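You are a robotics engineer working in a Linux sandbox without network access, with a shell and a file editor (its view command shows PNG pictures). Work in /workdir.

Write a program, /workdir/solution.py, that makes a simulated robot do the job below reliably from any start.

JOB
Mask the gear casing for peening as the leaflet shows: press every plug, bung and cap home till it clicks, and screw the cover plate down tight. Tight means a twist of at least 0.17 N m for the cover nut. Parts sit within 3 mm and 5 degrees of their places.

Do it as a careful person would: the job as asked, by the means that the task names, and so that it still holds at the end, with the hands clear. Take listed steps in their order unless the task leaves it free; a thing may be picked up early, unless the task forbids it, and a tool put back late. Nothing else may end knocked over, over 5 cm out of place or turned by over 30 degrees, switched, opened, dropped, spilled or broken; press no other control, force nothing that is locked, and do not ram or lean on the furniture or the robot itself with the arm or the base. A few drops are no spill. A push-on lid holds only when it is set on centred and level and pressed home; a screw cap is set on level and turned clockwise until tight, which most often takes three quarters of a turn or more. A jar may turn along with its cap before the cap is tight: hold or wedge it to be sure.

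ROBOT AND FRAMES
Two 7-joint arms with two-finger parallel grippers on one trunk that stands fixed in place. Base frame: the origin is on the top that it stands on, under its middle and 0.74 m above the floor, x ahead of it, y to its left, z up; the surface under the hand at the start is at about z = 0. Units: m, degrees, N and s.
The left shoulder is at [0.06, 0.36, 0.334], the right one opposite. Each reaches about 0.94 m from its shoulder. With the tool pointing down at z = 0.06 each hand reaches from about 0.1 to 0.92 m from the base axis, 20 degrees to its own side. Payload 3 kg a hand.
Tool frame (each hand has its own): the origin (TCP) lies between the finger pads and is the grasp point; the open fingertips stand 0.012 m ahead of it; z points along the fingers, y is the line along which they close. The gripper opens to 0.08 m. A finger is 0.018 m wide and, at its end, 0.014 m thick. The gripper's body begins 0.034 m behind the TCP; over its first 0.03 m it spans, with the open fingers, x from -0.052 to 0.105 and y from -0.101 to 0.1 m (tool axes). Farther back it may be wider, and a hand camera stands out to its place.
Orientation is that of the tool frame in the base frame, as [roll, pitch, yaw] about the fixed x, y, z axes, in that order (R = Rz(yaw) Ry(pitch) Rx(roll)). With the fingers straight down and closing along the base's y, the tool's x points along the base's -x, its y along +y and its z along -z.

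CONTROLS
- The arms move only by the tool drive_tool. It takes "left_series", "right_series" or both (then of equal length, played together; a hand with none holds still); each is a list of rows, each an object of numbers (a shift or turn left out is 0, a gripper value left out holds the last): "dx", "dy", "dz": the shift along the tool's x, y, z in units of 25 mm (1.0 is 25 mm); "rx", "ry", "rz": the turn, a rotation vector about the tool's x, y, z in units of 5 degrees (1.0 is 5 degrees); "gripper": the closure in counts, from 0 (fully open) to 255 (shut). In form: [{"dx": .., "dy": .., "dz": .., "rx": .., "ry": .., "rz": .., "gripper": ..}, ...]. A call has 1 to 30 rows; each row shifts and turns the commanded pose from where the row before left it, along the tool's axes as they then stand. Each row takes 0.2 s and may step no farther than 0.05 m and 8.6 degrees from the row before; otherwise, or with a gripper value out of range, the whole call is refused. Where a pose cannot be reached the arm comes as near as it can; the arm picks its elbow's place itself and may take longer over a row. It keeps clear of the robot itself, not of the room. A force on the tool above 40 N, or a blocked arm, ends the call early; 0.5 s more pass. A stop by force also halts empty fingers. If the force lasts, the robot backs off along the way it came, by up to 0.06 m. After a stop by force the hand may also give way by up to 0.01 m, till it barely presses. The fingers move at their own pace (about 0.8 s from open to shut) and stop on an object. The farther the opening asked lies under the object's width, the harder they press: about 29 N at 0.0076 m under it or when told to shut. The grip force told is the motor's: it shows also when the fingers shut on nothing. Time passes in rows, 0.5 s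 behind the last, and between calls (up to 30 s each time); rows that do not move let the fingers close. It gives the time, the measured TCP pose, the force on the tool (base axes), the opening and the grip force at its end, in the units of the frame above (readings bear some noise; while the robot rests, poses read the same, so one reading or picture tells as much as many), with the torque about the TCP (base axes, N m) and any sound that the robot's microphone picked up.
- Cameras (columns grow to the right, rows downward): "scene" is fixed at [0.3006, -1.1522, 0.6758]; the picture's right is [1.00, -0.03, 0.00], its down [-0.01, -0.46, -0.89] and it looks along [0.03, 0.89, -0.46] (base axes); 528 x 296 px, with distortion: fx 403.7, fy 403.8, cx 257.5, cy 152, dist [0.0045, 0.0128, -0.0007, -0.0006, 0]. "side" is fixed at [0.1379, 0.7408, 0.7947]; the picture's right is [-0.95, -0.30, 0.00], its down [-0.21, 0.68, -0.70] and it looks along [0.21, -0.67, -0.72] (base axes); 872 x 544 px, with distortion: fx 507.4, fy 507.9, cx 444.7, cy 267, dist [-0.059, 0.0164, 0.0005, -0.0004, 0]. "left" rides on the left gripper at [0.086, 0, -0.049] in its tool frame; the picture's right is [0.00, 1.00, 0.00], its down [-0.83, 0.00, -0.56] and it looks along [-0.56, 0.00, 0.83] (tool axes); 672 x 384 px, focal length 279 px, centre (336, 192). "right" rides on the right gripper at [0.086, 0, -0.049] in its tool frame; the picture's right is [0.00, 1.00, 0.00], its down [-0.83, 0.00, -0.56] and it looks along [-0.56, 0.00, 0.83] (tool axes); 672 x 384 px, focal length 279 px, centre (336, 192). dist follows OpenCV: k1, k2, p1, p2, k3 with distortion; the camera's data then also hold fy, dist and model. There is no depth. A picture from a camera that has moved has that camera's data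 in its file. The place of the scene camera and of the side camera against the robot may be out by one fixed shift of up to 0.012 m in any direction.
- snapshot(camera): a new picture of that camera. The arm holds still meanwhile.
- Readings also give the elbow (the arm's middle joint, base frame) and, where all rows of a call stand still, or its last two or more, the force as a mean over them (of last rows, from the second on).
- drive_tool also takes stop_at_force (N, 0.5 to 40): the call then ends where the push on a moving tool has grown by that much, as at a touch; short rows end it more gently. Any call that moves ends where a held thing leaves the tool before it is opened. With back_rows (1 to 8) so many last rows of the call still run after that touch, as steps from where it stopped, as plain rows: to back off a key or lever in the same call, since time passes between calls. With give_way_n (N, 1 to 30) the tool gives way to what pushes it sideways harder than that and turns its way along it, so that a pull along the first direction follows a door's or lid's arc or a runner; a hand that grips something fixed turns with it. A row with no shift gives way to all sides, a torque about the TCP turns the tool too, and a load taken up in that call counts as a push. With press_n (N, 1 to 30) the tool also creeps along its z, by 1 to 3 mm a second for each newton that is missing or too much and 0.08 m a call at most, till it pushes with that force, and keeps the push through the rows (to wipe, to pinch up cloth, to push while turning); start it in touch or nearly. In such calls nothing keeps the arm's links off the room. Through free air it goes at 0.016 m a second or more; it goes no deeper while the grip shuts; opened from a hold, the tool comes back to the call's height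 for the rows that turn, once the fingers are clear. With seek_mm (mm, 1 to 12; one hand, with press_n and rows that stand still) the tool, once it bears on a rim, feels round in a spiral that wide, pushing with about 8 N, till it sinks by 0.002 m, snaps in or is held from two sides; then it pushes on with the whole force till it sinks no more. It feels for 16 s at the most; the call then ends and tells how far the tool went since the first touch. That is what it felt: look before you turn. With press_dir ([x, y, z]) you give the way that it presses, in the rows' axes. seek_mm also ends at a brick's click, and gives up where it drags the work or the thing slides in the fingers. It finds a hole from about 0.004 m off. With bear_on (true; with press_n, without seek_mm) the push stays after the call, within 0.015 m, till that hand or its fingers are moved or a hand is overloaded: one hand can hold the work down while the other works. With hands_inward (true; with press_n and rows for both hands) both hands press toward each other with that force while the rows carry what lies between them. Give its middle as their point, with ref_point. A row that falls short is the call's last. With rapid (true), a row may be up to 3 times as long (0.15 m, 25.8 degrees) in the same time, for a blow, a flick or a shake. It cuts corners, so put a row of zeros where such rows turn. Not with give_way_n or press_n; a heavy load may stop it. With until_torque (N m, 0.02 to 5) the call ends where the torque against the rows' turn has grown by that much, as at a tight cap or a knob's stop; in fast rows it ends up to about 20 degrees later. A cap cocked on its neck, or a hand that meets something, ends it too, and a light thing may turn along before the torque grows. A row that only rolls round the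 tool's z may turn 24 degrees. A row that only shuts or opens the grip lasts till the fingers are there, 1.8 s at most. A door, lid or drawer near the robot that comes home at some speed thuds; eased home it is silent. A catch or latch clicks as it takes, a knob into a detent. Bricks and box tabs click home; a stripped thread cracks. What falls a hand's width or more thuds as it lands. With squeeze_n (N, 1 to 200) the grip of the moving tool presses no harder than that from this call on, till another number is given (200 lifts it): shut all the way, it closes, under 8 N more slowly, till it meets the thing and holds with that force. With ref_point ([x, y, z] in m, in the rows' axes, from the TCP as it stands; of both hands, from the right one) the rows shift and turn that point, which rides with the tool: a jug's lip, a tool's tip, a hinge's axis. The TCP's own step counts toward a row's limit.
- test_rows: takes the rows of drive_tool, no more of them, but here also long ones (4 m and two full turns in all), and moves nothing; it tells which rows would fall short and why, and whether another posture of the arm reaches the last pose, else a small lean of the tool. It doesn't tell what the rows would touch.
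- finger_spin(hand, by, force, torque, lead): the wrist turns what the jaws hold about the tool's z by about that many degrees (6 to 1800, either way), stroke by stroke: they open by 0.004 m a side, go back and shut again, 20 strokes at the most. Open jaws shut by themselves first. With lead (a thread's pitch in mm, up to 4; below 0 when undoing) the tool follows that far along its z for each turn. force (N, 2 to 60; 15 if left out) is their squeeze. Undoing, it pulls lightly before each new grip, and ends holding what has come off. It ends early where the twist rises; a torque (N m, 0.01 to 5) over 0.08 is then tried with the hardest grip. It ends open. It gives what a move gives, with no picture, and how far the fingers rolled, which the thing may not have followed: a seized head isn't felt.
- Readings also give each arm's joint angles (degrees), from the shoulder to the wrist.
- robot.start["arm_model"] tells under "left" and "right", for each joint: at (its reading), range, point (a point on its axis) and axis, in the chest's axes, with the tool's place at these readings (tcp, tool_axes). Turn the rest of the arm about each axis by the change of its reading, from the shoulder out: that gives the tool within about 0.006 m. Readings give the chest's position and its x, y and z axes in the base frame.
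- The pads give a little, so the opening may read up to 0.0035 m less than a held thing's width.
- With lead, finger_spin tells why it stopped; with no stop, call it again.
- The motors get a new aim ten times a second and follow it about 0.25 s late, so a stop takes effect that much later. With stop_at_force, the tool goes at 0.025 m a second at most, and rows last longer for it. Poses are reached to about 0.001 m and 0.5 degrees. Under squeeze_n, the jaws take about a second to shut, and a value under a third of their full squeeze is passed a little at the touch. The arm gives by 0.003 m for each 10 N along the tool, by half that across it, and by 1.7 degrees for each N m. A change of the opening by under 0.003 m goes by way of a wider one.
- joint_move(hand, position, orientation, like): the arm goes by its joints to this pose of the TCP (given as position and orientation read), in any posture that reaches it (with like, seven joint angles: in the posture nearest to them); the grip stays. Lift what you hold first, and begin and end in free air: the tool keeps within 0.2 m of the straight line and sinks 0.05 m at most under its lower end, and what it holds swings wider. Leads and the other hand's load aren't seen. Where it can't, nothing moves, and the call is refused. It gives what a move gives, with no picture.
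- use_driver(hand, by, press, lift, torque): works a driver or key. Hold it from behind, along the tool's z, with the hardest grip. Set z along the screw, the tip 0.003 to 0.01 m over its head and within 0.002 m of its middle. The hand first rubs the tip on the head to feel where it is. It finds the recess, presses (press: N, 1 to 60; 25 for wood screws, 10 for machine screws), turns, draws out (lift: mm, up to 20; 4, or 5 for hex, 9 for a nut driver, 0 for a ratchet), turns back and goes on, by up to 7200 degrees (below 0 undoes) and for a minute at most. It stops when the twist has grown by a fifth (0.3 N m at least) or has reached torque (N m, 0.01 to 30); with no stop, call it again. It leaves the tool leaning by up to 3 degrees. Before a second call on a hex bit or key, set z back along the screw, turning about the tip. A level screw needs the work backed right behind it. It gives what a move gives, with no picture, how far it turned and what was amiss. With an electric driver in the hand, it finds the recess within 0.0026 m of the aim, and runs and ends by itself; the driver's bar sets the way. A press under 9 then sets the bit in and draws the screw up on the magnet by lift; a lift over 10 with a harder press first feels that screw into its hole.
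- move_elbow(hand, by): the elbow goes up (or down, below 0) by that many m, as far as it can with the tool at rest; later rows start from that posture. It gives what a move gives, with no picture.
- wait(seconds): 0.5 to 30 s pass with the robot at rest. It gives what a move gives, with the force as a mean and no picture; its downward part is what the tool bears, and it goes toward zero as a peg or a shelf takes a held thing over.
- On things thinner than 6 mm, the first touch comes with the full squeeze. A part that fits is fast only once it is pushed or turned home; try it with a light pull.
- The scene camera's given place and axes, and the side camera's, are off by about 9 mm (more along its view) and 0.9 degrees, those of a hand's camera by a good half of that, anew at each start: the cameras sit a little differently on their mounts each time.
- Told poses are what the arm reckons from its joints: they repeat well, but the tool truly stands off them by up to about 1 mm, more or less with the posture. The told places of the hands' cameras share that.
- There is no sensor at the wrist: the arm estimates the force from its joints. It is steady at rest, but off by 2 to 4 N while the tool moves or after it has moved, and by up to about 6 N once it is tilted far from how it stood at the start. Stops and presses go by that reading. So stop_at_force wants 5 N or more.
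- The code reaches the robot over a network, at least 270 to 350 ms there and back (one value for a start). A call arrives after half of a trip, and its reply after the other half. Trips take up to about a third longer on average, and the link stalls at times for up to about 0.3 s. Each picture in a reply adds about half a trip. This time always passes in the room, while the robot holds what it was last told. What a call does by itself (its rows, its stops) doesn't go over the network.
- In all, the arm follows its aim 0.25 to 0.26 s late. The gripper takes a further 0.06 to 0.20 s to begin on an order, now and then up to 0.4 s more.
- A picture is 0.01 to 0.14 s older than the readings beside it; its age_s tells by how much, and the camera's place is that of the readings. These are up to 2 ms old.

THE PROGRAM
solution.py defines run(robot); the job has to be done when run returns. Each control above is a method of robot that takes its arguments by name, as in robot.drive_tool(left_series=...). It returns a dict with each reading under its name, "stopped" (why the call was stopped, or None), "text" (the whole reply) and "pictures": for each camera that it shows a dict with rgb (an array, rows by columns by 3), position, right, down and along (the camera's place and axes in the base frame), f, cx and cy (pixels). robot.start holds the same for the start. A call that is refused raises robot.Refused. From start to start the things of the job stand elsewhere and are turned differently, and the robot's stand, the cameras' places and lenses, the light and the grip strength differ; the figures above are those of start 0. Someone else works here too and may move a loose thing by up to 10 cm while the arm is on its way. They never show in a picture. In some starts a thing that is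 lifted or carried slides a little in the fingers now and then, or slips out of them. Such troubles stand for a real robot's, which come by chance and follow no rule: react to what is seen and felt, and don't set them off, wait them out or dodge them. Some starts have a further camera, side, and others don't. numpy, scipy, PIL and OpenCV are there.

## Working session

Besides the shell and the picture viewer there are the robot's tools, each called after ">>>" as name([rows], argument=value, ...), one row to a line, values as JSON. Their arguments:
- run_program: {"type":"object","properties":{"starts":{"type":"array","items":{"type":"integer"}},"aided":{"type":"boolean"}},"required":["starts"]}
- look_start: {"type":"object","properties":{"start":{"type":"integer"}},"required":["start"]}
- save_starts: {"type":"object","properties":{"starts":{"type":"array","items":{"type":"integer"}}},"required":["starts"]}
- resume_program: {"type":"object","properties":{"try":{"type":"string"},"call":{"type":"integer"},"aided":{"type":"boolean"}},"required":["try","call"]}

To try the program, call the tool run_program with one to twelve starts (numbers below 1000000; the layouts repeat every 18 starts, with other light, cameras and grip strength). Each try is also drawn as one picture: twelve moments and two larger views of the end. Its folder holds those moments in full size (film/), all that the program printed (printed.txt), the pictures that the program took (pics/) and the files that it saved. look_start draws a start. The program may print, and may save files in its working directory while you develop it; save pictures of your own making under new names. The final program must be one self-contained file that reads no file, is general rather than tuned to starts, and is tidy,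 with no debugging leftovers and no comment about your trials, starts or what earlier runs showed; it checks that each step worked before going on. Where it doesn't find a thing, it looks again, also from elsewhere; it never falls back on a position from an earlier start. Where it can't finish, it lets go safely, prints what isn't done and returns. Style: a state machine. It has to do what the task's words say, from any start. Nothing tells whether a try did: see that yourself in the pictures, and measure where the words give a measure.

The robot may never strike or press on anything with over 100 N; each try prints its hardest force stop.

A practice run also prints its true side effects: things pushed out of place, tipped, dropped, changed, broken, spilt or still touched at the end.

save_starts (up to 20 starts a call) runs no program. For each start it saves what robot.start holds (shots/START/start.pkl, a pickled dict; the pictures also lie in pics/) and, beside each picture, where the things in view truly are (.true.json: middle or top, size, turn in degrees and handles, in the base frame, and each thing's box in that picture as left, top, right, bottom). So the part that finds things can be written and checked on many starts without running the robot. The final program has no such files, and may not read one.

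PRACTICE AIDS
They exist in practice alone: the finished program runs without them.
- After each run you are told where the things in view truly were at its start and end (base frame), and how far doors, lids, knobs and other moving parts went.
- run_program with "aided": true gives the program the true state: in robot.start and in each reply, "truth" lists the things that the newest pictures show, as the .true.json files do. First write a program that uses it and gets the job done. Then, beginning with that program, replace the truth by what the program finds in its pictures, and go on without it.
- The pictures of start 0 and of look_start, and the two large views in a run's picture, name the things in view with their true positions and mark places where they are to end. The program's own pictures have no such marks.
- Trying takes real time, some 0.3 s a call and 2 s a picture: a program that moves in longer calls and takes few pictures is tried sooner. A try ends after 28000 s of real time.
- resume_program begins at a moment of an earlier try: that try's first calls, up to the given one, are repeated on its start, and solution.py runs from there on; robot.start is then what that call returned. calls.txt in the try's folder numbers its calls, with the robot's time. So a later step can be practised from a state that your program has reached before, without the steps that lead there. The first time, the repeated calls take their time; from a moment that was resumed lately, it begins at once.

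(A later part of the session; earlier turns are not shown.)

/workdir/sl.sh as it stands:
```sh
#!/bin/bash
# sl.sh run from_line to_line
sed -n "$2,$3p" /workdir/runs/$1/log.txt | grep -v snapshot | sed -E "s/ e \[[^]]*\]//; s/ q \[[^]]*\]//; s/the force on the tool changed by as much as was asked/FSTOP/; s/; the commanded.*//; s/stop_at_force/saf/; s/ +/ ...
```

>>> run_program(starts=[100,101,102,103,104,105,106,107,108,109], aided=true)

```text
start 100: the program ran to its end; ended at 1634 s after 850 calls; force stops 0; side effects: none; picture: runs/027_start100/film.png
truly, at the start (base frame, m): cover plate middle [0.285, -0.292, 0.009], turned 178.0 degrees; small plug middle [0.465, 0.294, 0.017], turned -8.0 degrees; small plug middle [0.499, 0.232, 0.017], turned 176.0 degrees; small plug middle [0.464, 0.211, 0.017], turned -11.0 degrees; small plug middle [0.449, 0.441, 0.017], turned 166.0 degrees; small plug middle [0.327, 0.483, 0.017], turned 135.0 degrees; small plug middle [0.199, 0.293, 0.017], turned 120.0 degrees; wide plug middle [0.479, 0.048, 0.017], turned -116.0 degrees; wide plug middle [0.238, 0.437, 0.011], turned -100.0 degrees; large bung middle [0.542, -0.234, 0.017], turned -155.0 degrees; small bung middle [0.221, -0.194, 0.017], turned -101.0 degrees; stud cap middle [0.383, -0.309, 0.015], turned 0.0 degrees; stud cap middle [0.473, -0.256, 0.015], turned -155.0 degrees; stud cap middle [0.534, -0.307, 0.011], turned -144.0 degrees; stud cap middle [0.09, -0.049, 0.011], turned -118.0 degrees; cover nut middle [0.43, -0.444, 0.008], turned 79.0 degrees
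truly, at the end (base frame, m): cover plate middle [0.339, -0.024, 0.067], turned -90.0 degrees; small plug middle [0.412, 0.196, 0.069], turned -69.0 degrees; small plug middle [0.268, 0.196, 0.069], turned -174.0 degrees; small plug middle [0.414, 0.09, 0.069], turned -56.0 degrees; small plug middle [0.413, -0.058, 0.069], turned 91.0 degrees; small plug middle [0.267, -0.058, 0.069], turned 87.0 degrees; small plug middle [0.266, 0.09, 0.069], turned 151.0 degrees; wide plug middle [0.317, 0.196, 0.069], turned -86.0 degrees; wide plug middle [0.363, 0.196, 0.069], turned -55.0 degrees; large bung middle [0.34, 0.136, 0.069], turned -36.0 degrees; small bung middle [0.34, 0.056, 0.069], turned -86.0 degrees; stud cap middle [0.27, 0.032, 0.067], turned 23.0 degrees; stud cap middle [0.41, 0.143, 0.067], turned 161.0 degrees; stud cap middle [0.27, 0.143, 0.067], turned -145.0 degrees; stud cap middle [0.41, 0.032, 0.067], turned -119.0 degrees; cover nut middle [0.374, -0.024, 0.079], turned 104.0 degrees
[178] The cover nut has left the fingers.
[1634] Not done: cover nut, cover nut.
tilts

start 101: the program ran to its end; ended at 1220 s after 497 calls; force stops 0; side effects: none; picture: runs/027_start101/film.png
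truly, at the start (base frame, m): cover plate middle [0.292, -0.315, 0.009], turned 0.0 degrees; small plug middle [0.495, 0.253, 0.017], turned 163.0 degrees; small plug middle [0.428, 0.345, 0.008], turned -17.0 degrees; small plug middle [0.302, 0.365, 0.017], turned -47.0 degrees; small plug middle [0.368, 0.39, 0.017], turned 48.0 degrees; small plug middle [0.276, 0.255, 0.012], turned -73.0 degrees; small plug middle [0.359, 0.154, 0.017], turned 165.0 degrees; wide plug middle [0.47, 0.139, 0.017], turned 6.0 degrees; wide plug middle [0.46, 0.27, 0.011], turned 90.0 degrees; large bung middle [0.501, -0.155, 0.017], turned -93.0 degrees; small bung middle [0.58, -0.299, 0.017], turned -178.0 degrees; stud cap middle [0.492, 0.044, 0.011], turned -119.0 degrees; stud cap middle [0.17, -0.08, 0.011], turned 52.0 degrees; stud cap middle [0.356, -0.319, 0.015], turned -119.0 degrees; stud cap middle [0.227, -0.417, 0.011], turned 112.0 degrees; cover nut middle [0.44, -0.421, 0.012], turned 170.0 degrees
truly, at the end (base frame, m): cover plate middle [0.339, -0.123, 0.067], turned 90.0 degrees; small plug middle [0.413, -0.158, 0.069], turned 119.0 degrees; small plug middle [0.412, 0.096, 0.069], turned 93.0 degrees; small plug middle [0.268, 0.096, 0.069], turned -76.0 degrees; small plug middle [0.266, -0.01, 0.069], turned 20.0 degrees; small plug middle [0.267, -0.158, 0.069], turned 9.0 degrees; small plug middle [0.414, -0.01, 0.069], turned 105.0 degrees; wide plug middle [0.317, 0.096, 0.069], turned -9.0 degrees; wide plug middle [0.363, 0.096, 0.069], turned -79.0 degrees; large bung middle [0.34, 0.036, 0.069], turned -77.0 degrees; small bung middle [0.34, -0.044, 0.069], turned 167.0 degrees; stud cap middle [0.41, -0.068, 0.067], turned -105.0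 degrees; stud cap middle [0.27, -0.068, 0.067], turned 67.0 degrees; stud cap middle [0.41, 0.043, 0.067], turned -135.0 degrees; stud cap middle [0.27, 0.043, 0.067], turned -157.0 degrees; cover nut middle [0.374, -0.124, 0.079], turned -171.0 degrees
[1220] The casing is masked.
tilts

start 102: the program ran to its end; ended at 1184 s after 499 calls; force stops 0; side effects: none; picture: runs/027_start102/film.png
truly, at the start (base frame, m): cover plate middle [0.257, -0.244, 0.009], turned -2.0 degrees; small plug middle [0.217, 0.337, 0.017], turned -34.0 degrees; small plug middle [0.413, 0.074, 0.017], turned 34.0 degrees; small plug middle [0.331, 0.218, 0.017], turned 106.0 degrees; small plug middle [0.346, 0.311, 0.029], turned -144.0 degrees; small plug middle [0.325, 0.43, 0.008], turned 40.0 degrees; small plug middle [0.396, 0.402, 0.029], turned -106.0 degrees; wide plug middle [0.234, 0.405, 0.017], turned 109.0 degrees; wide plug middle [0.181, 0.015, 0.027], turned 83.0 degrees; large bung middle [0.441, -0.099, 0.017], turned -96.0 degrees; small bung middle [0.421, -0.26, 0.021], turned -158.0 degrees; stud cap middle [0.136, -0.264, 0.011], turned -129.0 degrees; stud cap middle [0.182, -0.183, 0.007], turned -85.0 degrees; stud cap middle [0.505, -0.229, 0.011], turned 51.0 degrees; stud cap middle [0.512, -0.333, 0.011], turned 175.0 degrees; cover nut middle [0.34, -0.378, 0.012], turned -106.0 degrees
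truly, at the end (base frame, m): cover plate middle [0.289, -0.074, 0.067], turned 90.0 degrees; small plug middle [0.362, 0.146, 0.069], turned -34.0 degrees; small plug middle [0.218, 0.146, 0.069], turned 34.0 degrees; small plug middle [0.216, 0.04, 0.069], turned 91.0 degrees; small plug middle [0.363, -0.108, 0.069], turned 155.0 degrees; small plug middle [0.364, 0.04, 0.069], turned -22.0 degrees; small plug middle [0.217, -0.108, 0.069], turned -121.0 degrees; wide plug middle [0.313, 0.146, 0.069], turned 169.0 degrees; wide plug middle [0.267, 0.146, 0.069], turned 83.0 degrees; large bung middle [0.29, 0.086, 0.069], turned -50.0 degrees; small bung middle [0.29, 0.006, 0.069], turned -143.0 degrees; stud cap middle [0.36, 0.093, 0.067], turned 157.0 degrees; stud cap middle [0.22, -0.018, 0.067], turned -157.0 degrees; stud cap middle [0.36, -0.018, 0.067], turned 82.0 degrees; stud cap middle [0.22, 0.093, 0.067], turned -141.0 degrees; cover nut middle [0.324, -0.074, 0.079], turned -164.0 degrees
[666] The stud cap doesn't lie as planned.
[1184] The casing is masked.
tilts

start 103: the program ran to its end; ended at 1166 s after 494 calls; force stops 0; side effects: none; picture: runs/027_start103/film.png
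truly, at the start (base frame, m): cover plate middle [0.161, 0.126, 0.005], turned 177.0 degrees; small plug middle [0.514, 0.335, 0.017], turned -27.0 degrees; small plug middle [0.234, 0.406, 0.017], turned -82.0 degrees; small plug middle [0.485, 0.287, 0.017], turned -82.0 degrees; small plug middle [0.312, 0.586, 0.017], turned 117.0 degrees; small plug middle [0.506, 0.475, 0.017], turned 38.0 degrees; small plug middle [0.27, 0.498, 0.017], turned 124.0 degrees; wide plug middle [0.202, 0.276, 0.017], turned -61.0 degrees; wide plug middle [0.4, 0.356, 0.017], turned 28.0 degrees; large bung middle [0.498, 0.105, 0.017], turned 165.0 degrees; small bung middle [0.149, -0.066, 0.017], turned 50.0 degrees; stud cap middle [0.58, 0.001, 0.011], turned -45.0 degrees; stud cap middle [0.509, -0.233, 0.007], turned 93.0 degrees; stud cap middle [0.507, 0.015, 0.011], turned 102.0 degrees; stud cap middle [0.344, -0.13, 0.015], turned -29.0 degrees; cover nut middle [0.393, -0.328, 0.008], turned 70.0 degrees
truly, at the end (base frame, m): cover plate middle [0.34, 0.077, 0.067], turned 90.0 degrees; small plug middle [0.413, 0.042, 0.069], turned -28.0 degrees; small plug middle [0.412, 0.296, 0.069], turned -112.0 degrees; small plug middle [0.414, 0.19, 0.069], turned -142.0 degrees; small plug middle [0.268, 0.296, 0.069], turned 13.0 degrees; small plug middle [0.267, 0.042, 0.069], turned 24.0 degrees; small plug middle [0.266, 0.19, 0.069], turned 34.0 degrees; wide plug middle [0.317, 0.296, 0.069], turned -76.0 degrees; wide plug middle [0.363, 0.296, 0.069], turned 13.0 degrees; large bung middle [0.34, 0.236, 0.069], turned 120.0 degrees; small bung middle [0.34, 0.156, 0.069], turned 65.0 degrees; stud cap middle [0.27, 0.243, 0.067], turned -59.0 degrees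; stud cap middle [0.41, 0.132, 0.067], turned -149.0 degrees; stud cap middle [0.41, 0.243, 0.067], turned 130.0 degrees; stud cap middle [0.27, 0.132, 0.067], turned -39.0 degrees; cover nut middle [0.306, 0.076, 0.079], turned 56.0 degrees
[709] The stud cap hasn't clicked home.
[1166] The casing is masked.
tilts smallpl:2

start 104: the program ran to its end; ended at 1156 s after 483 calls; force stops 0; side effects: none; picture: runs/027_start104/film.png
truly, at the start (base frame, m): cover plate middle [0.35, -0.093, 0.009], turned -94.0 degrees; small plug middle [0.448, 0.297, 0.027], turned -146.0 degrees; small plug middle [0.354, 0.345, 0.017], turned -40.0 degrees; small plug middle [0.237, 0.147, 0.027], turned -173.0 degrees; small plug middle [0.396, 0.328, 0.027], turned -90.0 degrees; small plug middle [0.201, 0.404, 0.017], turned 127.0 degrees; small plug middle [0.209, 0.228, 0.008], turned 71.0 degrees; wide plug middle [0.26, 0.433, 0.029], turned 71.0 degrees; wide plug middle [0.464, 0.529, 0.017], turned 43.0 degrees; large bung middle [0.478, 0.141, 0.017], turned 172.0 degrees; small bung middle [0.535, -0.158, 0.017], turned -40.0 degrees; stud cap middle [0.206, 0.08, 0.011], turned -36.0 degrees; stud cap middle [0.213, -0.259, 0.011], turned 157.0 degrees; stud cap middle [0.103, -0.034, 0.011], turned -103.0 degrees; stud cap middle [0.163, 0.036, 0.011], turned 160.0 degrees; cover nut middle [0.349, -0.303, 0.008], turned -141.0 degrees
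truly, at the end (base frame, m): cover plate middle [0.34, 0.077, 0.067], turned -90.0 degrees; small plug middle [0.266, 0.19, 0.069], turned 170.0 degrees; small plug middle [0.268, 0.296, 0.069], turned -55.0 degrees; small plug middle [0.413, 0.042, 0.069], turned -173.0 degrees; small plug middle [0.414, 0.19, 0.069], turned 174.0 degrees; small plug middle [0.412, 0.296, 0.069], turned 82.0 degrees; small plug middle [0.267, 0.042, 0.069], turned 37.0 degrees; wide plug middle [0.363, 0.296, 0.069], turned 57.0 degrees; wide plug middle [0.317, 0.296, 0.069], turned -2.0 degrees; large bung middle [0.34, 0.236, 0.069], turned -173.0 degrees; small bung middle [0.34, 0.156, 0.069], turned -40.0 degrees; stud cap middle [0.27, 0.132, 0.067], turned -33.0 degrees; stud cap middle [0.41, 0.132, 0.067], turned 157.0 degrees; stud cap middle [0.41, 0.243, 0.067], turned -102.0 degrees; stud cap middle [0.27, 0.243, 0.067], turned 113.0 degrees; cover nut middle [0.374, 0.076, 0.079], turned -142.0 degrees
[1109] The small plug has shifted in the fingers.
[1156] The casing is masked.
tilts

start 105: the program ran to its end; ended at 1129 s after 472 calls; force stops 1, the hardest at 40 N; side effects: none; picture: runs/027_start105/film.png
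truly, at the start (base frame, m): cover plate middle [0.292, -0.215, 0.009], turned 0.0 degrees; small plug middle [0.473, 0.33, 0.017], turned 79.0 degrees; small plug middle [0.218, 0.169, 0.017], turned 99.0 degrees; small plug middle [0.259, 0.293, 0.017], turned 75.0 degrees; small plug middle [0.272, 0.486, 0.017], turned -139.0 degrees; small plug middle [0.262, 0.416, 0.017], turned -68.0 degrees; small plug middle [0.206, 0.214, 0.017], turned 94.0 degrees; wide plug middle [0.363, 0.483, 0.017], turned -60.0 degrees; wide plug middle [0.485, 0.087, 0.017], turned -131.0 degrees; large bung middle [0.497, 0.005, 0.017], turned -96.0 degrees; small bung middle [0.277, -0.315, 0.021], turned -134.0 degrees; stud cap middle [0.354, -0.224, 0.015], turned -107.0 degrees; stud cap middle [0.272, -0.121, 0.007], turned 169.0 degrees; stud cap middle [0.165, -0.208, 0.011], turned -150.0 degrees; stud cap middle [0.529, -0.361, 0.011], turned 91.0 degrees; cover nut middle [0.603, -0.23, 0.008], turned -174.0 degrees
truly, at the end (base frame, m): cover plate middle [0.339, -0.024, 0.067], turned 90.0 degrees; small plug middle [0.413, -0.058, 0.069], turned 34.0 degrees; small plug middle [0.268, 0.196, 0.069], turned 84.0 degrees; small plug middle [0.414, 0.09, 0.069], turned 0.0 degrees; small plug middle [0.267, -0.058, 0.069], turned 86.0 degrees; small plug middle [0.412, 0.196, 0.069], turned -98.0 degrees; small plug middle [0.266, 0.09, 0.069], turned 79.0 degrees; wide plug middle [0.363, 0.196, 0.069], turned -91.0 degrees; wide plug middle [0.317, 0.196, 0.069], turned -130.0 degrees; large bung middle [0.34, 0.136, 0.069], turned -96.0 degrees; small bung middle [0.34, 0.056, 0.069], turned -149.0 degrees; stud cap middle [0.41, 0.143, 0.067], turned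 -77.0 degrees; stud cap middle [0.27, 0.032, 0.067], turned 114.0 degrees; stud cap middle [0.41, 0.032, 0.067], turned -119.0 degrees; stud cap middle [0.27, 0.143, 0.067], turned 106.0 degrees; cover nut middle [0.374, -0.024, 0.079], turned -162.0 degrees
[1129] The casing is masked.
tilts

start 106: the program ran to its end; ended at 1119 s after 485 calls; force stops 1, the hardest at 40 N; side effects: none; picture: runs/027_start106/film.png
truly, at the start (base frame, m): cover plate middle [0.292, -0.165, 0.009], turned 0.0 degrees; small plug middle [0.222, 0.291, 0.017], turned -170.0 degrees; small plug middle [0.217, 0.435, 0.017], turned 98.0 degrees; small plug middle [0.473, 0.261, 0.017], turned -145.0 degrees; small plug middle [0.238, 0.33, 0.017], turned -24.0 degrees; small plug middle [0.21, 0.169, 0.008], turned 92.0 degrees; small plug middle [0.314, 0.304, 0.017], turned 43.0 degrees; wide plug middle [0.398, 0.313, 0.017], turned 81.0 degrees; wide plug middle [0.241, 0.406, 0.011], turned 90.0 degrees; large bung middle [0.432, -0.138, 0.021], turned -90.0 degrees; small bung middle [0.397, -0.294, 0.021], turned -54.0 degrees; stud cap middle [0.172, 0.12, 0.011], turned -52.0 degrees; stud cap middle [0.507, 0.003, 0.011], turned 46.0 degrees; stud cap middle [0.183, 0.01, 0.011], turned -70.0 degrees; stud cap middle [0.511, -0.106, 0.007], turned 88.0 degrees; cover nut middle [0.35, -0.168, 0.012], turned 98.0 degrees
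truly, at the end (base frame, m): cover plate middle [0.34, 0.027, 0.067], turned 90.0 degrees; small plug middle [0.266, 0.14, 0.069], turned 130.0 degrees; small plug middle [0.267, -0.008, 0.069], turned -142.0 degrees; small plug middle [0.414, 0.14, 0.069], turned -130.0 degrees; small plug middle [0.412, 0.246, 0.069], turned -53.0 degrees; small plug middle [0.413, -0.008, 0.069], turned 67.0 degrees; small plug middle [0.268, 0.246, 0.069], turned 87.0 degrees; wide plug middle [0.317, 0.246, 0.069], turned 21.0 degrees; wide plug middle [0.363, 0.246, 0.069], turned 99.0 degrees; large bung middle [0.34, 0.186, 0.069], turned -135.0 degrees; small bung middle [0.34, 0.106, 0.069], turned -58.0 degrees; stud cap middle [0.41, 0.193, 0.067], turned -52.0 degrees; stud cap middle [0.41, 0.082, 0.067], turned 30.0 degrees; stud cap middle [0.27, 0.082, 0.069], turned -100.0 degrees; stud cap middle [0.27, 0.193, 0.067], turned 176.0 degrees; cover nut middle [0.374, 0.026, 0.079], turned 119.0 degrees
[489] The small bung doesn't lie as planned.
[1119] The casing is masked.
tilts

start 107: the program ran to its end; ended at 1310 s after 533 calls; force stops 1, the hardest at 40 N; side effects: none; picture: runs/027_start107/film.png
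truly, at the start (base frame, m): cover plate middle [0.505, -0.528, 0.005], turned -59.0 degrees; small plug middle [0.212, 0.006, 0.008], turned -102.0 degrees; small plug middle [0.506, 0.006, 0.017], turned 4.0 degrees; small plug middle [0.481, 0.218, 0.017], turned -156.0 degrees; small plug middle [0.24, 0.206, 0.017], turned -179.0 degrees; small plug middle [0.23, 0.239, 0.017], turned -64.0 degrees; wide plug middle [0.358, 0.163, 0.017], turned -151.0 degrees; wide plug middle [0.331, 0.328, 0.029], turned 88.0 degrees; large bung middle [0.274, -0.343, 0.021], turned -66.0 degrees; small bung middle [0.57, -0.356, 0.017], turned 146.0 degrees; stud cap middle [0.212, -0.493, 0.011], turned 119.0 degrees; stud cap middle [0.483, -0.158, 0.011], turned 71.0 degrees; stud cap middle [0.147, -0.201, 0.011], turned -78.0 degrees; stud cap middle [0.33, -0.281, 0.015], turned -4.0 degrees; cover nut middle [0.306, -0.215, 0.008], turned 103.0 degrees; cover nut middle [0.449, -0.382, 0.012], turned -19.0 degrees
truly, at the end (base frame, m): cover plate middle [0.339, -0.123, 0.067], turned -90.0 degrees; small plug middle [0.267, -0.158, 0.069], turned -111.0 degrees; small plug middle [0.268, 0.096, 0.069], turned 26.0 degrees; small plug middle [0.412, 0.096, 0.069], turned -51.0 degrees; small plug middle [0.413, -0.158, 0.069], turned -154.0 degrees; small plug middle [0.414, -0.01, 0.069], turned 151.0 degrees; small plug middle [0.266, -0.01, 0.069], turned -94.0 degrees; wide plug middle [0.317, 0.096, 0.069], turned 164.0 degrees; wide plug middle [0.363, 0.096, 0.069], turned 118.0 degrees; large bung middle [0.34, 0.036, 0.069], turned 124.0 degrees; small bung middle [0.34, -0.044, 0.069], turned -134.0 degrees; stud cap middle [0.27, 0.043, 0.067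], turned -92.0 degrees; stud cap middle [0.41, 0.043, 0.067], turned 45.0 degrees; stud cap middle [0.27, -0.068, 0.067], turned -63.0 degrees; stud cap middle [0.41, -0.068, 0.067], turned 41.0 degrees; cover nut middle [0.306, -0.124, 0.079], turned 90.0 degrees
[933] The small plug has left the fingers.
[1309] The casing is masked.
tilts smallpl:2

start 108: the program ran to its end; ended at 1062 s after 461 calls; force stops 0; side effects: none; picture: runs/027_start108/film.png
truly, at the start (base frame, m): cover plate middle [0.292, -0.215, 0.009], turned 0.0 degrees; small plug middle [0.268, 0.404, 0.017], turned -66.0 degrees; small plug middle [0.515, 0.31, 0.017], turned -19.0 degrees; small plug middle [0.24, 0.361, 0.017], turned -151.0 degrees; small plug middle [0.441, 0.446, 0.017], turned -55.0 degrees; small plug middle [0.232, 0.203, 0.027], turned -162.0 degrees; small plug middle [0.201, 0.272, 0.017], turned -108.0 degrees; wide plug middle [0.388, 0.484, 0.017], turned 171.0 degrees; wide plug middle [0.394, 0.455, 0.013], turned 74.0 degrees; large bung middle [0.191, 0.071, 0.017], turned -43.0 degrees; small bung middle [0.502, -0.188, 0.017], turned -125.0 degrees; stud cap middle [0.179, -0.321, 0.011], turned -56.0 degrees; stud cap middle [0.337, -0.414, 0.011], turned -68.0 degrees; stud cap middle [0.477, -0.073, 0.011], turned 33.0 degrees; stud cap middle [0.247, -0.417, 0.011], turned -49.0 degrees; cover nut middle [0.161, -0.149, 0.008], turned -14.0 degrees
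truly, at the end (base frame, m): cover plate middle [0.339, -0.024, 0.067], turned 90.0 degrees; small plug middle [0.266, 0.09, 0.069], turned 48.0 degrees; small plug middle [0.413, -0.058, 0.069], turned -79.0 degrees; small plug middle [0.412, 0.196, 0.069], turned 179.0 degrees; small plug middle [0.267, -0.058, 0.069], turned -160.0 degrees; small plug middle [0.414, 0.09, 0.069], turned -162.0 degrees; small plug middle [0.268, 0.196, 0.069], turned 178.0 degrees; wide plug middle [0.317, 0.196, 0.069], turned 97.0 degrees; wide plug middle [0.363, 0.196, 0.069], turned -158.0 degrees; large bung middle [0.34, 0.136, 0.069], turned -43.0 degrees; small bung middle [0.34, 0.056, 0.069], turned -94.0 degrees; stud cap middle [0.41, 0.032, 0.067], turned -102.0 degrees; stud cap middle [0.27, 0.032, 0.067], turned 23.0 degrees; stud cap middle [0.41, 0.143, 0.067], turned 35.0 degrees; stud cap middle [0.27, 0.143, 0.067], turned 57.0 degrees; cover nut middle [0.374, -0.024, 0.079], turned -16.0 degrees
[1062] The casing is masked.
tilts smallpl:2 smallpl:2

start 109: the program ran to its end; ended at 1243 s after 512 calls; force stops 1, the hardest at 40 N; side effects: none; picture: runs/027_start109/film.png
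truly, at the start (base frame, m): cover plate middle [0.292, -0.265, 0.009], turned 0.0 degrees; small plug middle [0.247, 0.419, 0.017], turned 103.0 degrees; small plug middle [0.207, 0.099, 0.017], turned 157.0 degrees; small plug middle [0.513, 0.182, 0.017], turned -136.0 degrees; small plug middle [0.244, 0.372, 0.017], turned 27.0 degrees; small plug middle [0.218, 0.029, 0.017], turned -54.0 degrees; small plug middle [0.466, 0.286, 0.02], turned -19.0 degrees; wide plug middle [0.489, 0.232, 0.011], turned -74.0 degrees; wide plug middle [0.266, 0.192, 0.017], turned -56.0 degrees; large bung middle [0.152, -0.069, 0.017], turned 17.0 degrees; small bung middle [0.553, -0.31, 0.017], turned -13.0 degrees; stud cap middle [0.484, 0.123, 0.011], turned -171.0 degrees; stud cap middle [0.254, -0.449, 0.011], turned -89.0 degrees; stud cap middle [0.209, -0.188, 0.011], turned -20.0 degrees; stud cap middle [0.494, -0.196, 0.011], turned -18.0 degrees; cover nut middle [0.503, -0.047, 0.008], turned 136.0 degrees
truly, at the end (base frame, m): cover plate middle [0.339, -0.074, 0.067], turned 90.0 degrees; small plug middle [0.413, -0.108, 0.069], turned 163.0 degrees; small plug middle [0.268, 0.146, 0.069], turned -159.0 degrees; small plug middle [0.266, 0.04, 0.069], turned -166.0 degrees; small plug middle [0.412, 0.146, 0.069], turned 27.0 degrees; small plug middle [0.414, 0.04, 0.069], turned -54.0 degrees; small plug middle [0.267, -0.108, 0.069], turned -108.0 degrees; wide plug middle [0.363, 0.146, 0.069], turned 24.0 degrees; wide plug middle [0.317, 0.146, 0.069], turned -116.0 degrees; large bung middle [0.34, 0.086, 0.069], turned 17.0 degrees; small bung middle [0.34, 0.006, 0.069], turned 17.0 degrees; stud cap middle [0.41, 0.093, 0.067], turned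 -157.0 degrees; stud cap middle [0.41, -0.018, 0.067], turned -14.0 degrees; stud cap middle [0.27, 0.093, 0.067], turned -65.0 degrees; stud cap middle [0.27, -0.018, 0.067], turned 146.0 degrees; cover nut middle [0.306, -0.074, 0.079], turned 93.0 degrees
[841] The stud cap hasn't clicked home.
[1243] The casing is masked.
tilts
```

```bash
cd /workdir; grep -E "^TIGHTEN|stroke" runs/027_start100/log.txt | sed 's/TIGHTEN.*/ ||/; s/ *stroke (//; s/, 0.3)/T/; s/, 0.16)/s/' | tr '\n' ' '; echo; n=$(grep -n "^TIGHTEN" runs/027_start100/log.txt | head -1 | cut -d: -f1); ./sl.sh 027_start100 $((n-22)) $((n+8)); ./sl.sh 027_start100 $((n+30)) $((n+75)); grep -n "PRINT\|^SEARCH\|^INSPECT" runs/027_start100/log.txt
```

```text
 || 270T 270T 270T 270T 270T 270T 270T 270T 27s 2s 3T 6T 9T  || 3T 6T 9T 138T 17T 41T  || 15T 10T 0T 3T 4T  || 12T 15T 18T 20T 5T  || 6T 10T 14T 14T 19T  || 3T 7T 11T 18T 10T  || 7T 16T -1T 3T 4T  || 8T 12T 13T 13T 23T  || 11T 9T 12T 14T 17T  || 14T 37T 8T 12T 13T  || 15T 14T 40T 17T 14T  || 12T 14T 15T 20T 15T  || 16T 15T 38T 15T 16T  || 17T 14T 14T 41T 14T  || 41T 13T 14T 2T 6T  || 7T 10T 14T 15T 15T  || 6T 16T 13T 15T 15T  || 14T 35T 7T 11T 17T  || 37T 9T 3T 8T 13T  || 14T 7T 9T 6T 12T 
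GRIP cover nut
 132 t274.4 drive15 r [429.9 -444.9 15.4] F [-0.4 1.1 1.4] g42.1/0 {'saf': 10}
 133 t275.9 drive1 r [429.9 -444.9 15.5] F [-0.7 1.1 1.5] g24.2/46 
 134 t278.0 drive6 r [429.5 -444.1 149.5] F [-0.3 1.5 -1. ] g24.2/45 
 held [1.8 -0. 7.3] lean -13.9 -0.0 
 TRUE [430. -445. 142.] tilt 1 tool [2.5 0.9 7.1] est 
CARRY cover nut
 135 t280.3 joint r [374. -23.3 149.9] d3 F [-0.3 0.5 0. ] g24.2/45 
 136 t281.8 drive3 r [374.1 -23.5 112.2] F [0.4 0.2 1.6] g24.2/45 
 in_hand True
 held [1.8 0. 7.3] lean -13.9 -0.0 shift [-0.2 -0.9 0. ]
 TRUE [375. -23. 104.] tilt 0 tool [2.9 0.3 7.7] est 
SET cover nut
 138 t285.6 drive12 r [373.5 -24.2 93.5] F [-0.5 1.1 1.3] g24.2/45 {'saf': 7} STOP 12 (right): FSTOP
 TRUE [374. -24. 85.] tilt 0 tool [2.5 0.2 8.1] est 
RELEASE cover nut
 139 t287.7 drive5 r [373.7 -23.8 150.1] F [-0.9 -0.1 -1.2] g33.1/0 
 shows_at ('cover nut', np.True_)
 TRUE [374. -24. 85.] tilt 0 tool est 
CHOOSE 
TIGHTEN cover nut
 141 t290.2 joint r [373.7 -23.4 149.6] d3 F [-0.3 1.1 -0.1] g33.1/0 
 142 t292.3 drive3 r [374.1 -23.6 118.9] F [-0.8 1.1 0.5] g33.9/0 
 144 t295.3 drive8 r [373.8 -24.3 94. ] F [-0.5 0.8 0.7] g33.9/0 {'saf': 10}
 145 t296.5 drive1 r [373.8 -24.2 94.1] F [-0.3 1.2 0.8] g23.8/45 
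 146 t299.7 drive12 r [373.6 -24. 93.9] F [-5.5 2.2 3.6] g23.8/45 {'until_torque': 0.3}
 147 t304.1 drive15 r [374.1 -24.5 93.3] F [-0.1 -0.1 -0.2] g34.7/0 
 stroke (270, 0.3)
 164 t353.6 drive12 r [373.4 -23.7 88.8] F [-3.2 1.2 2. ] g23.8/46 {'until_torque': 0.3}
 165 t357.7 drive15 r [373.7 -25. 89.6] F [-0.2 0.9 -0.9] g34.7/0 
 stroke (270, 0.3)
 166 t358.9 drive1 r [373.4 -24.6 89.6] F [-1.5 2.3 -0.9] g23.8/45 
 167 t362.2 drive12 r [373.6 -24.5 89.3] F [-2.4 1.2 2.1] g23.8/45 {'until_torque': 0.3}
 168 t366.7 drive15 r [374.7 -24.1 87.7] F [-1.2 0.6 0.1] g34.7/0 
 stroke (270, 0.3)
 169 t368.1 drive1 r [374.3 -23.7 87.7] F [-2.3 2. 0.2] g23.8/45 
 170 t369.4 drive12 r [374.8 -24.1 87.6] F [-2. 0.5 0.6] g23.4/44 {'until_torque': 0.16} STOP 3 (right): the torque grew by the amount asked
 171 t371.4 drive5 r [374.2 -24.4 88. ] F [-0.5 0.1 0. ] g34.3/0 
 stroke (27, 0.16)
 172 t372.9 drive1 r [374. -24.1 88. ] F [-1.8 1.1 0.6] g23.4/45 
 173 t374.0 drive12 r [374.2 -24. 88. ] F [-1.2 3. 0.9] g23.4/45 {'until_torque': 0.16} STOP 2 (right): the torque grew by the amount asked
 174 t376.0 drive4 r [374.2 -24.9 87.9] F [-0.9 0.6 -0.5] g34.3/0 
 stroke (2, 0.16)
 175 t377.3 drive1 r [373.9 -24.6 87.8] F [-2.3 2.4 0.1] g23.4/46 
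 176 t378.4 drive12 r [374.1 -24.4 87.7] F [0. 1.8 0.3] g23.8/45 {'until_torque': 0.3} STOP 2 (right): the torque grew by the amount asked
 177 t380.4 drive4 r [374. -24.5 87.6] F [0.2 2.3 -0.4] g34.3/0 
 stroke (3, 0.3)
 178 t381.7 drive1 r [374.1 -24.4 88.8] F [-0.2 2.5 1. ] g23.8/45 
 179 t382.8 drive12 r [373.6 -24.7 88.5] F [0.3 1.7 0.2] g23.8/45 {'until_torque': 0.3} STOP 2 (right): the torque grew by the amount asked
 180 t384.6 drive4 r [374.4 -24.6 88.4] F [0.1 -0.5 0.9] g34.3/0 
 stroke (6, 0.3)
 181 t386.1 drive1 r [373.9 -24.1 88.3] F [-2.4 1.3 0.1] g23.8/45 
 182 t387.2 drive12 r [374.1 -24.1 88.3] F [-0.5 0.4 1.2] g23.8/45 {'until_torque': 0.3} STOP 2 (right): the torque grew by the amount asked
 183 t389.0 drive4 r [373.9 -25. 88.2] F [0. 1. -0.1] g34.3/0 
 stroke (9, 0.3)
 184 t390.8 drive5 r [373.9 -23.3 150.3] F [0.3 0.4 -1.9] g34.3/0 
 shows_at ('cover nut', np.True_)
 TRUE [374. -24. 79.] tilt 0 tool est 
CHOOSE 
TIGHTEN cover nut
 186 t393.1 joint r [374. -23.4 150. ] d5 F [-0.3 1.1 -1. ] g34.3/0 
 187 t394.6 drive3 r [374.1 -23.3 115.7] F [-0.4 0.1 1. ] g34.3/0 
 189 t397.6 drive8 r [374.5 -24.8 90.9] F [-0.7 0.4 1.9] g34.3/0 {'saf': 10}
 190 t399.0 drive1 r [374.1 -24.4 90.9] F [-1.9 2.4 1. ] g23.8/45 
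 191 t400.1 drive12 r [374.3 -24.3 90.8] F [-1.2 0.7 2.3] g23.8/45 {'until_torque': 0.3} STOP 2 (right): the torque grew by the amount asked
 192 t402.0 drive4 r [374.2 -24.4 90.7] F [-0.3 0.2 0.6] g34.3/0 
 stroke (3, 0.3)
 193 t403.2 drive1 r [374.2 -24.3 90.7] F [-0.8 0.7 0.3] g23.8/44 
 194 t404.3 drive12 r [374.4 -24.3 90.7] F [0.2 1. 0.6] g23.4/46 {'until_torque': 0.3} STOP 2 (right): the torque grew by the amount asked
 195 t406.1 drive4 r [374. -24. 90.4] F [0.2 -0.1 0.5] g34.3/0 
 stroke (6, 0.3)
 196 t407.5 drive1 r [374. -24.1 90.4] F [0.9 -0.7 0.6] g23.8/45 
117:PRINT The cover nut has left the fingers.
120:SEARCH 
1397:INSPECT small plug
1419:PRINT Not done: cover nut, cover nut.
```

```bash
cd /workdir && ls && wc -l src/*
```

```text
all.txt
ba.npy
ba.py
base.py
build.sh
debug.py
dev.py
e1.py
e2.py
e3.py
e4.py
e5.py
e6.py
e7.py
ed.py
exp.py
extra_grip.py
extra_test.py
lg.sh
mkexp.sh
mont.py
pics
resume.py
runs
shots
show.py
sl.sh
solution.py
src
st.py
start0
t1.py
t10.py
t11.py
t12.py
t13.py
t14.py
t15.py
t16.py
t17.py
t18.py
t19.py
t2.py
t20.py
t21.py
t22.py
t23.py
t24.py
t25.py
t26.py
t27.py
t3.py
t30.py
t31.py
t32.py
t33.py
t34.py
t35.py
t36.py
t37.py
t38.py
t39.py
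t4.py
t40.py
t41.py
t42.py
t43.py
t44.py
t45.py
t46.py
t47.py
t48.py
t5.py
t6.py
t7.py
t8.py
t9.py
t_arm.py
tri.py
v
x.py
   118 src/a_geo.py
   106 src/b_arm.py
   120 src/c_things.py
   335 src/d_camera.py
   225 src/e_shapes.py
   413 src/f_room.py
   395 src/g_plan.py
   149 src/h_rig.py
   475 src/i_job.py
  2336 total
```

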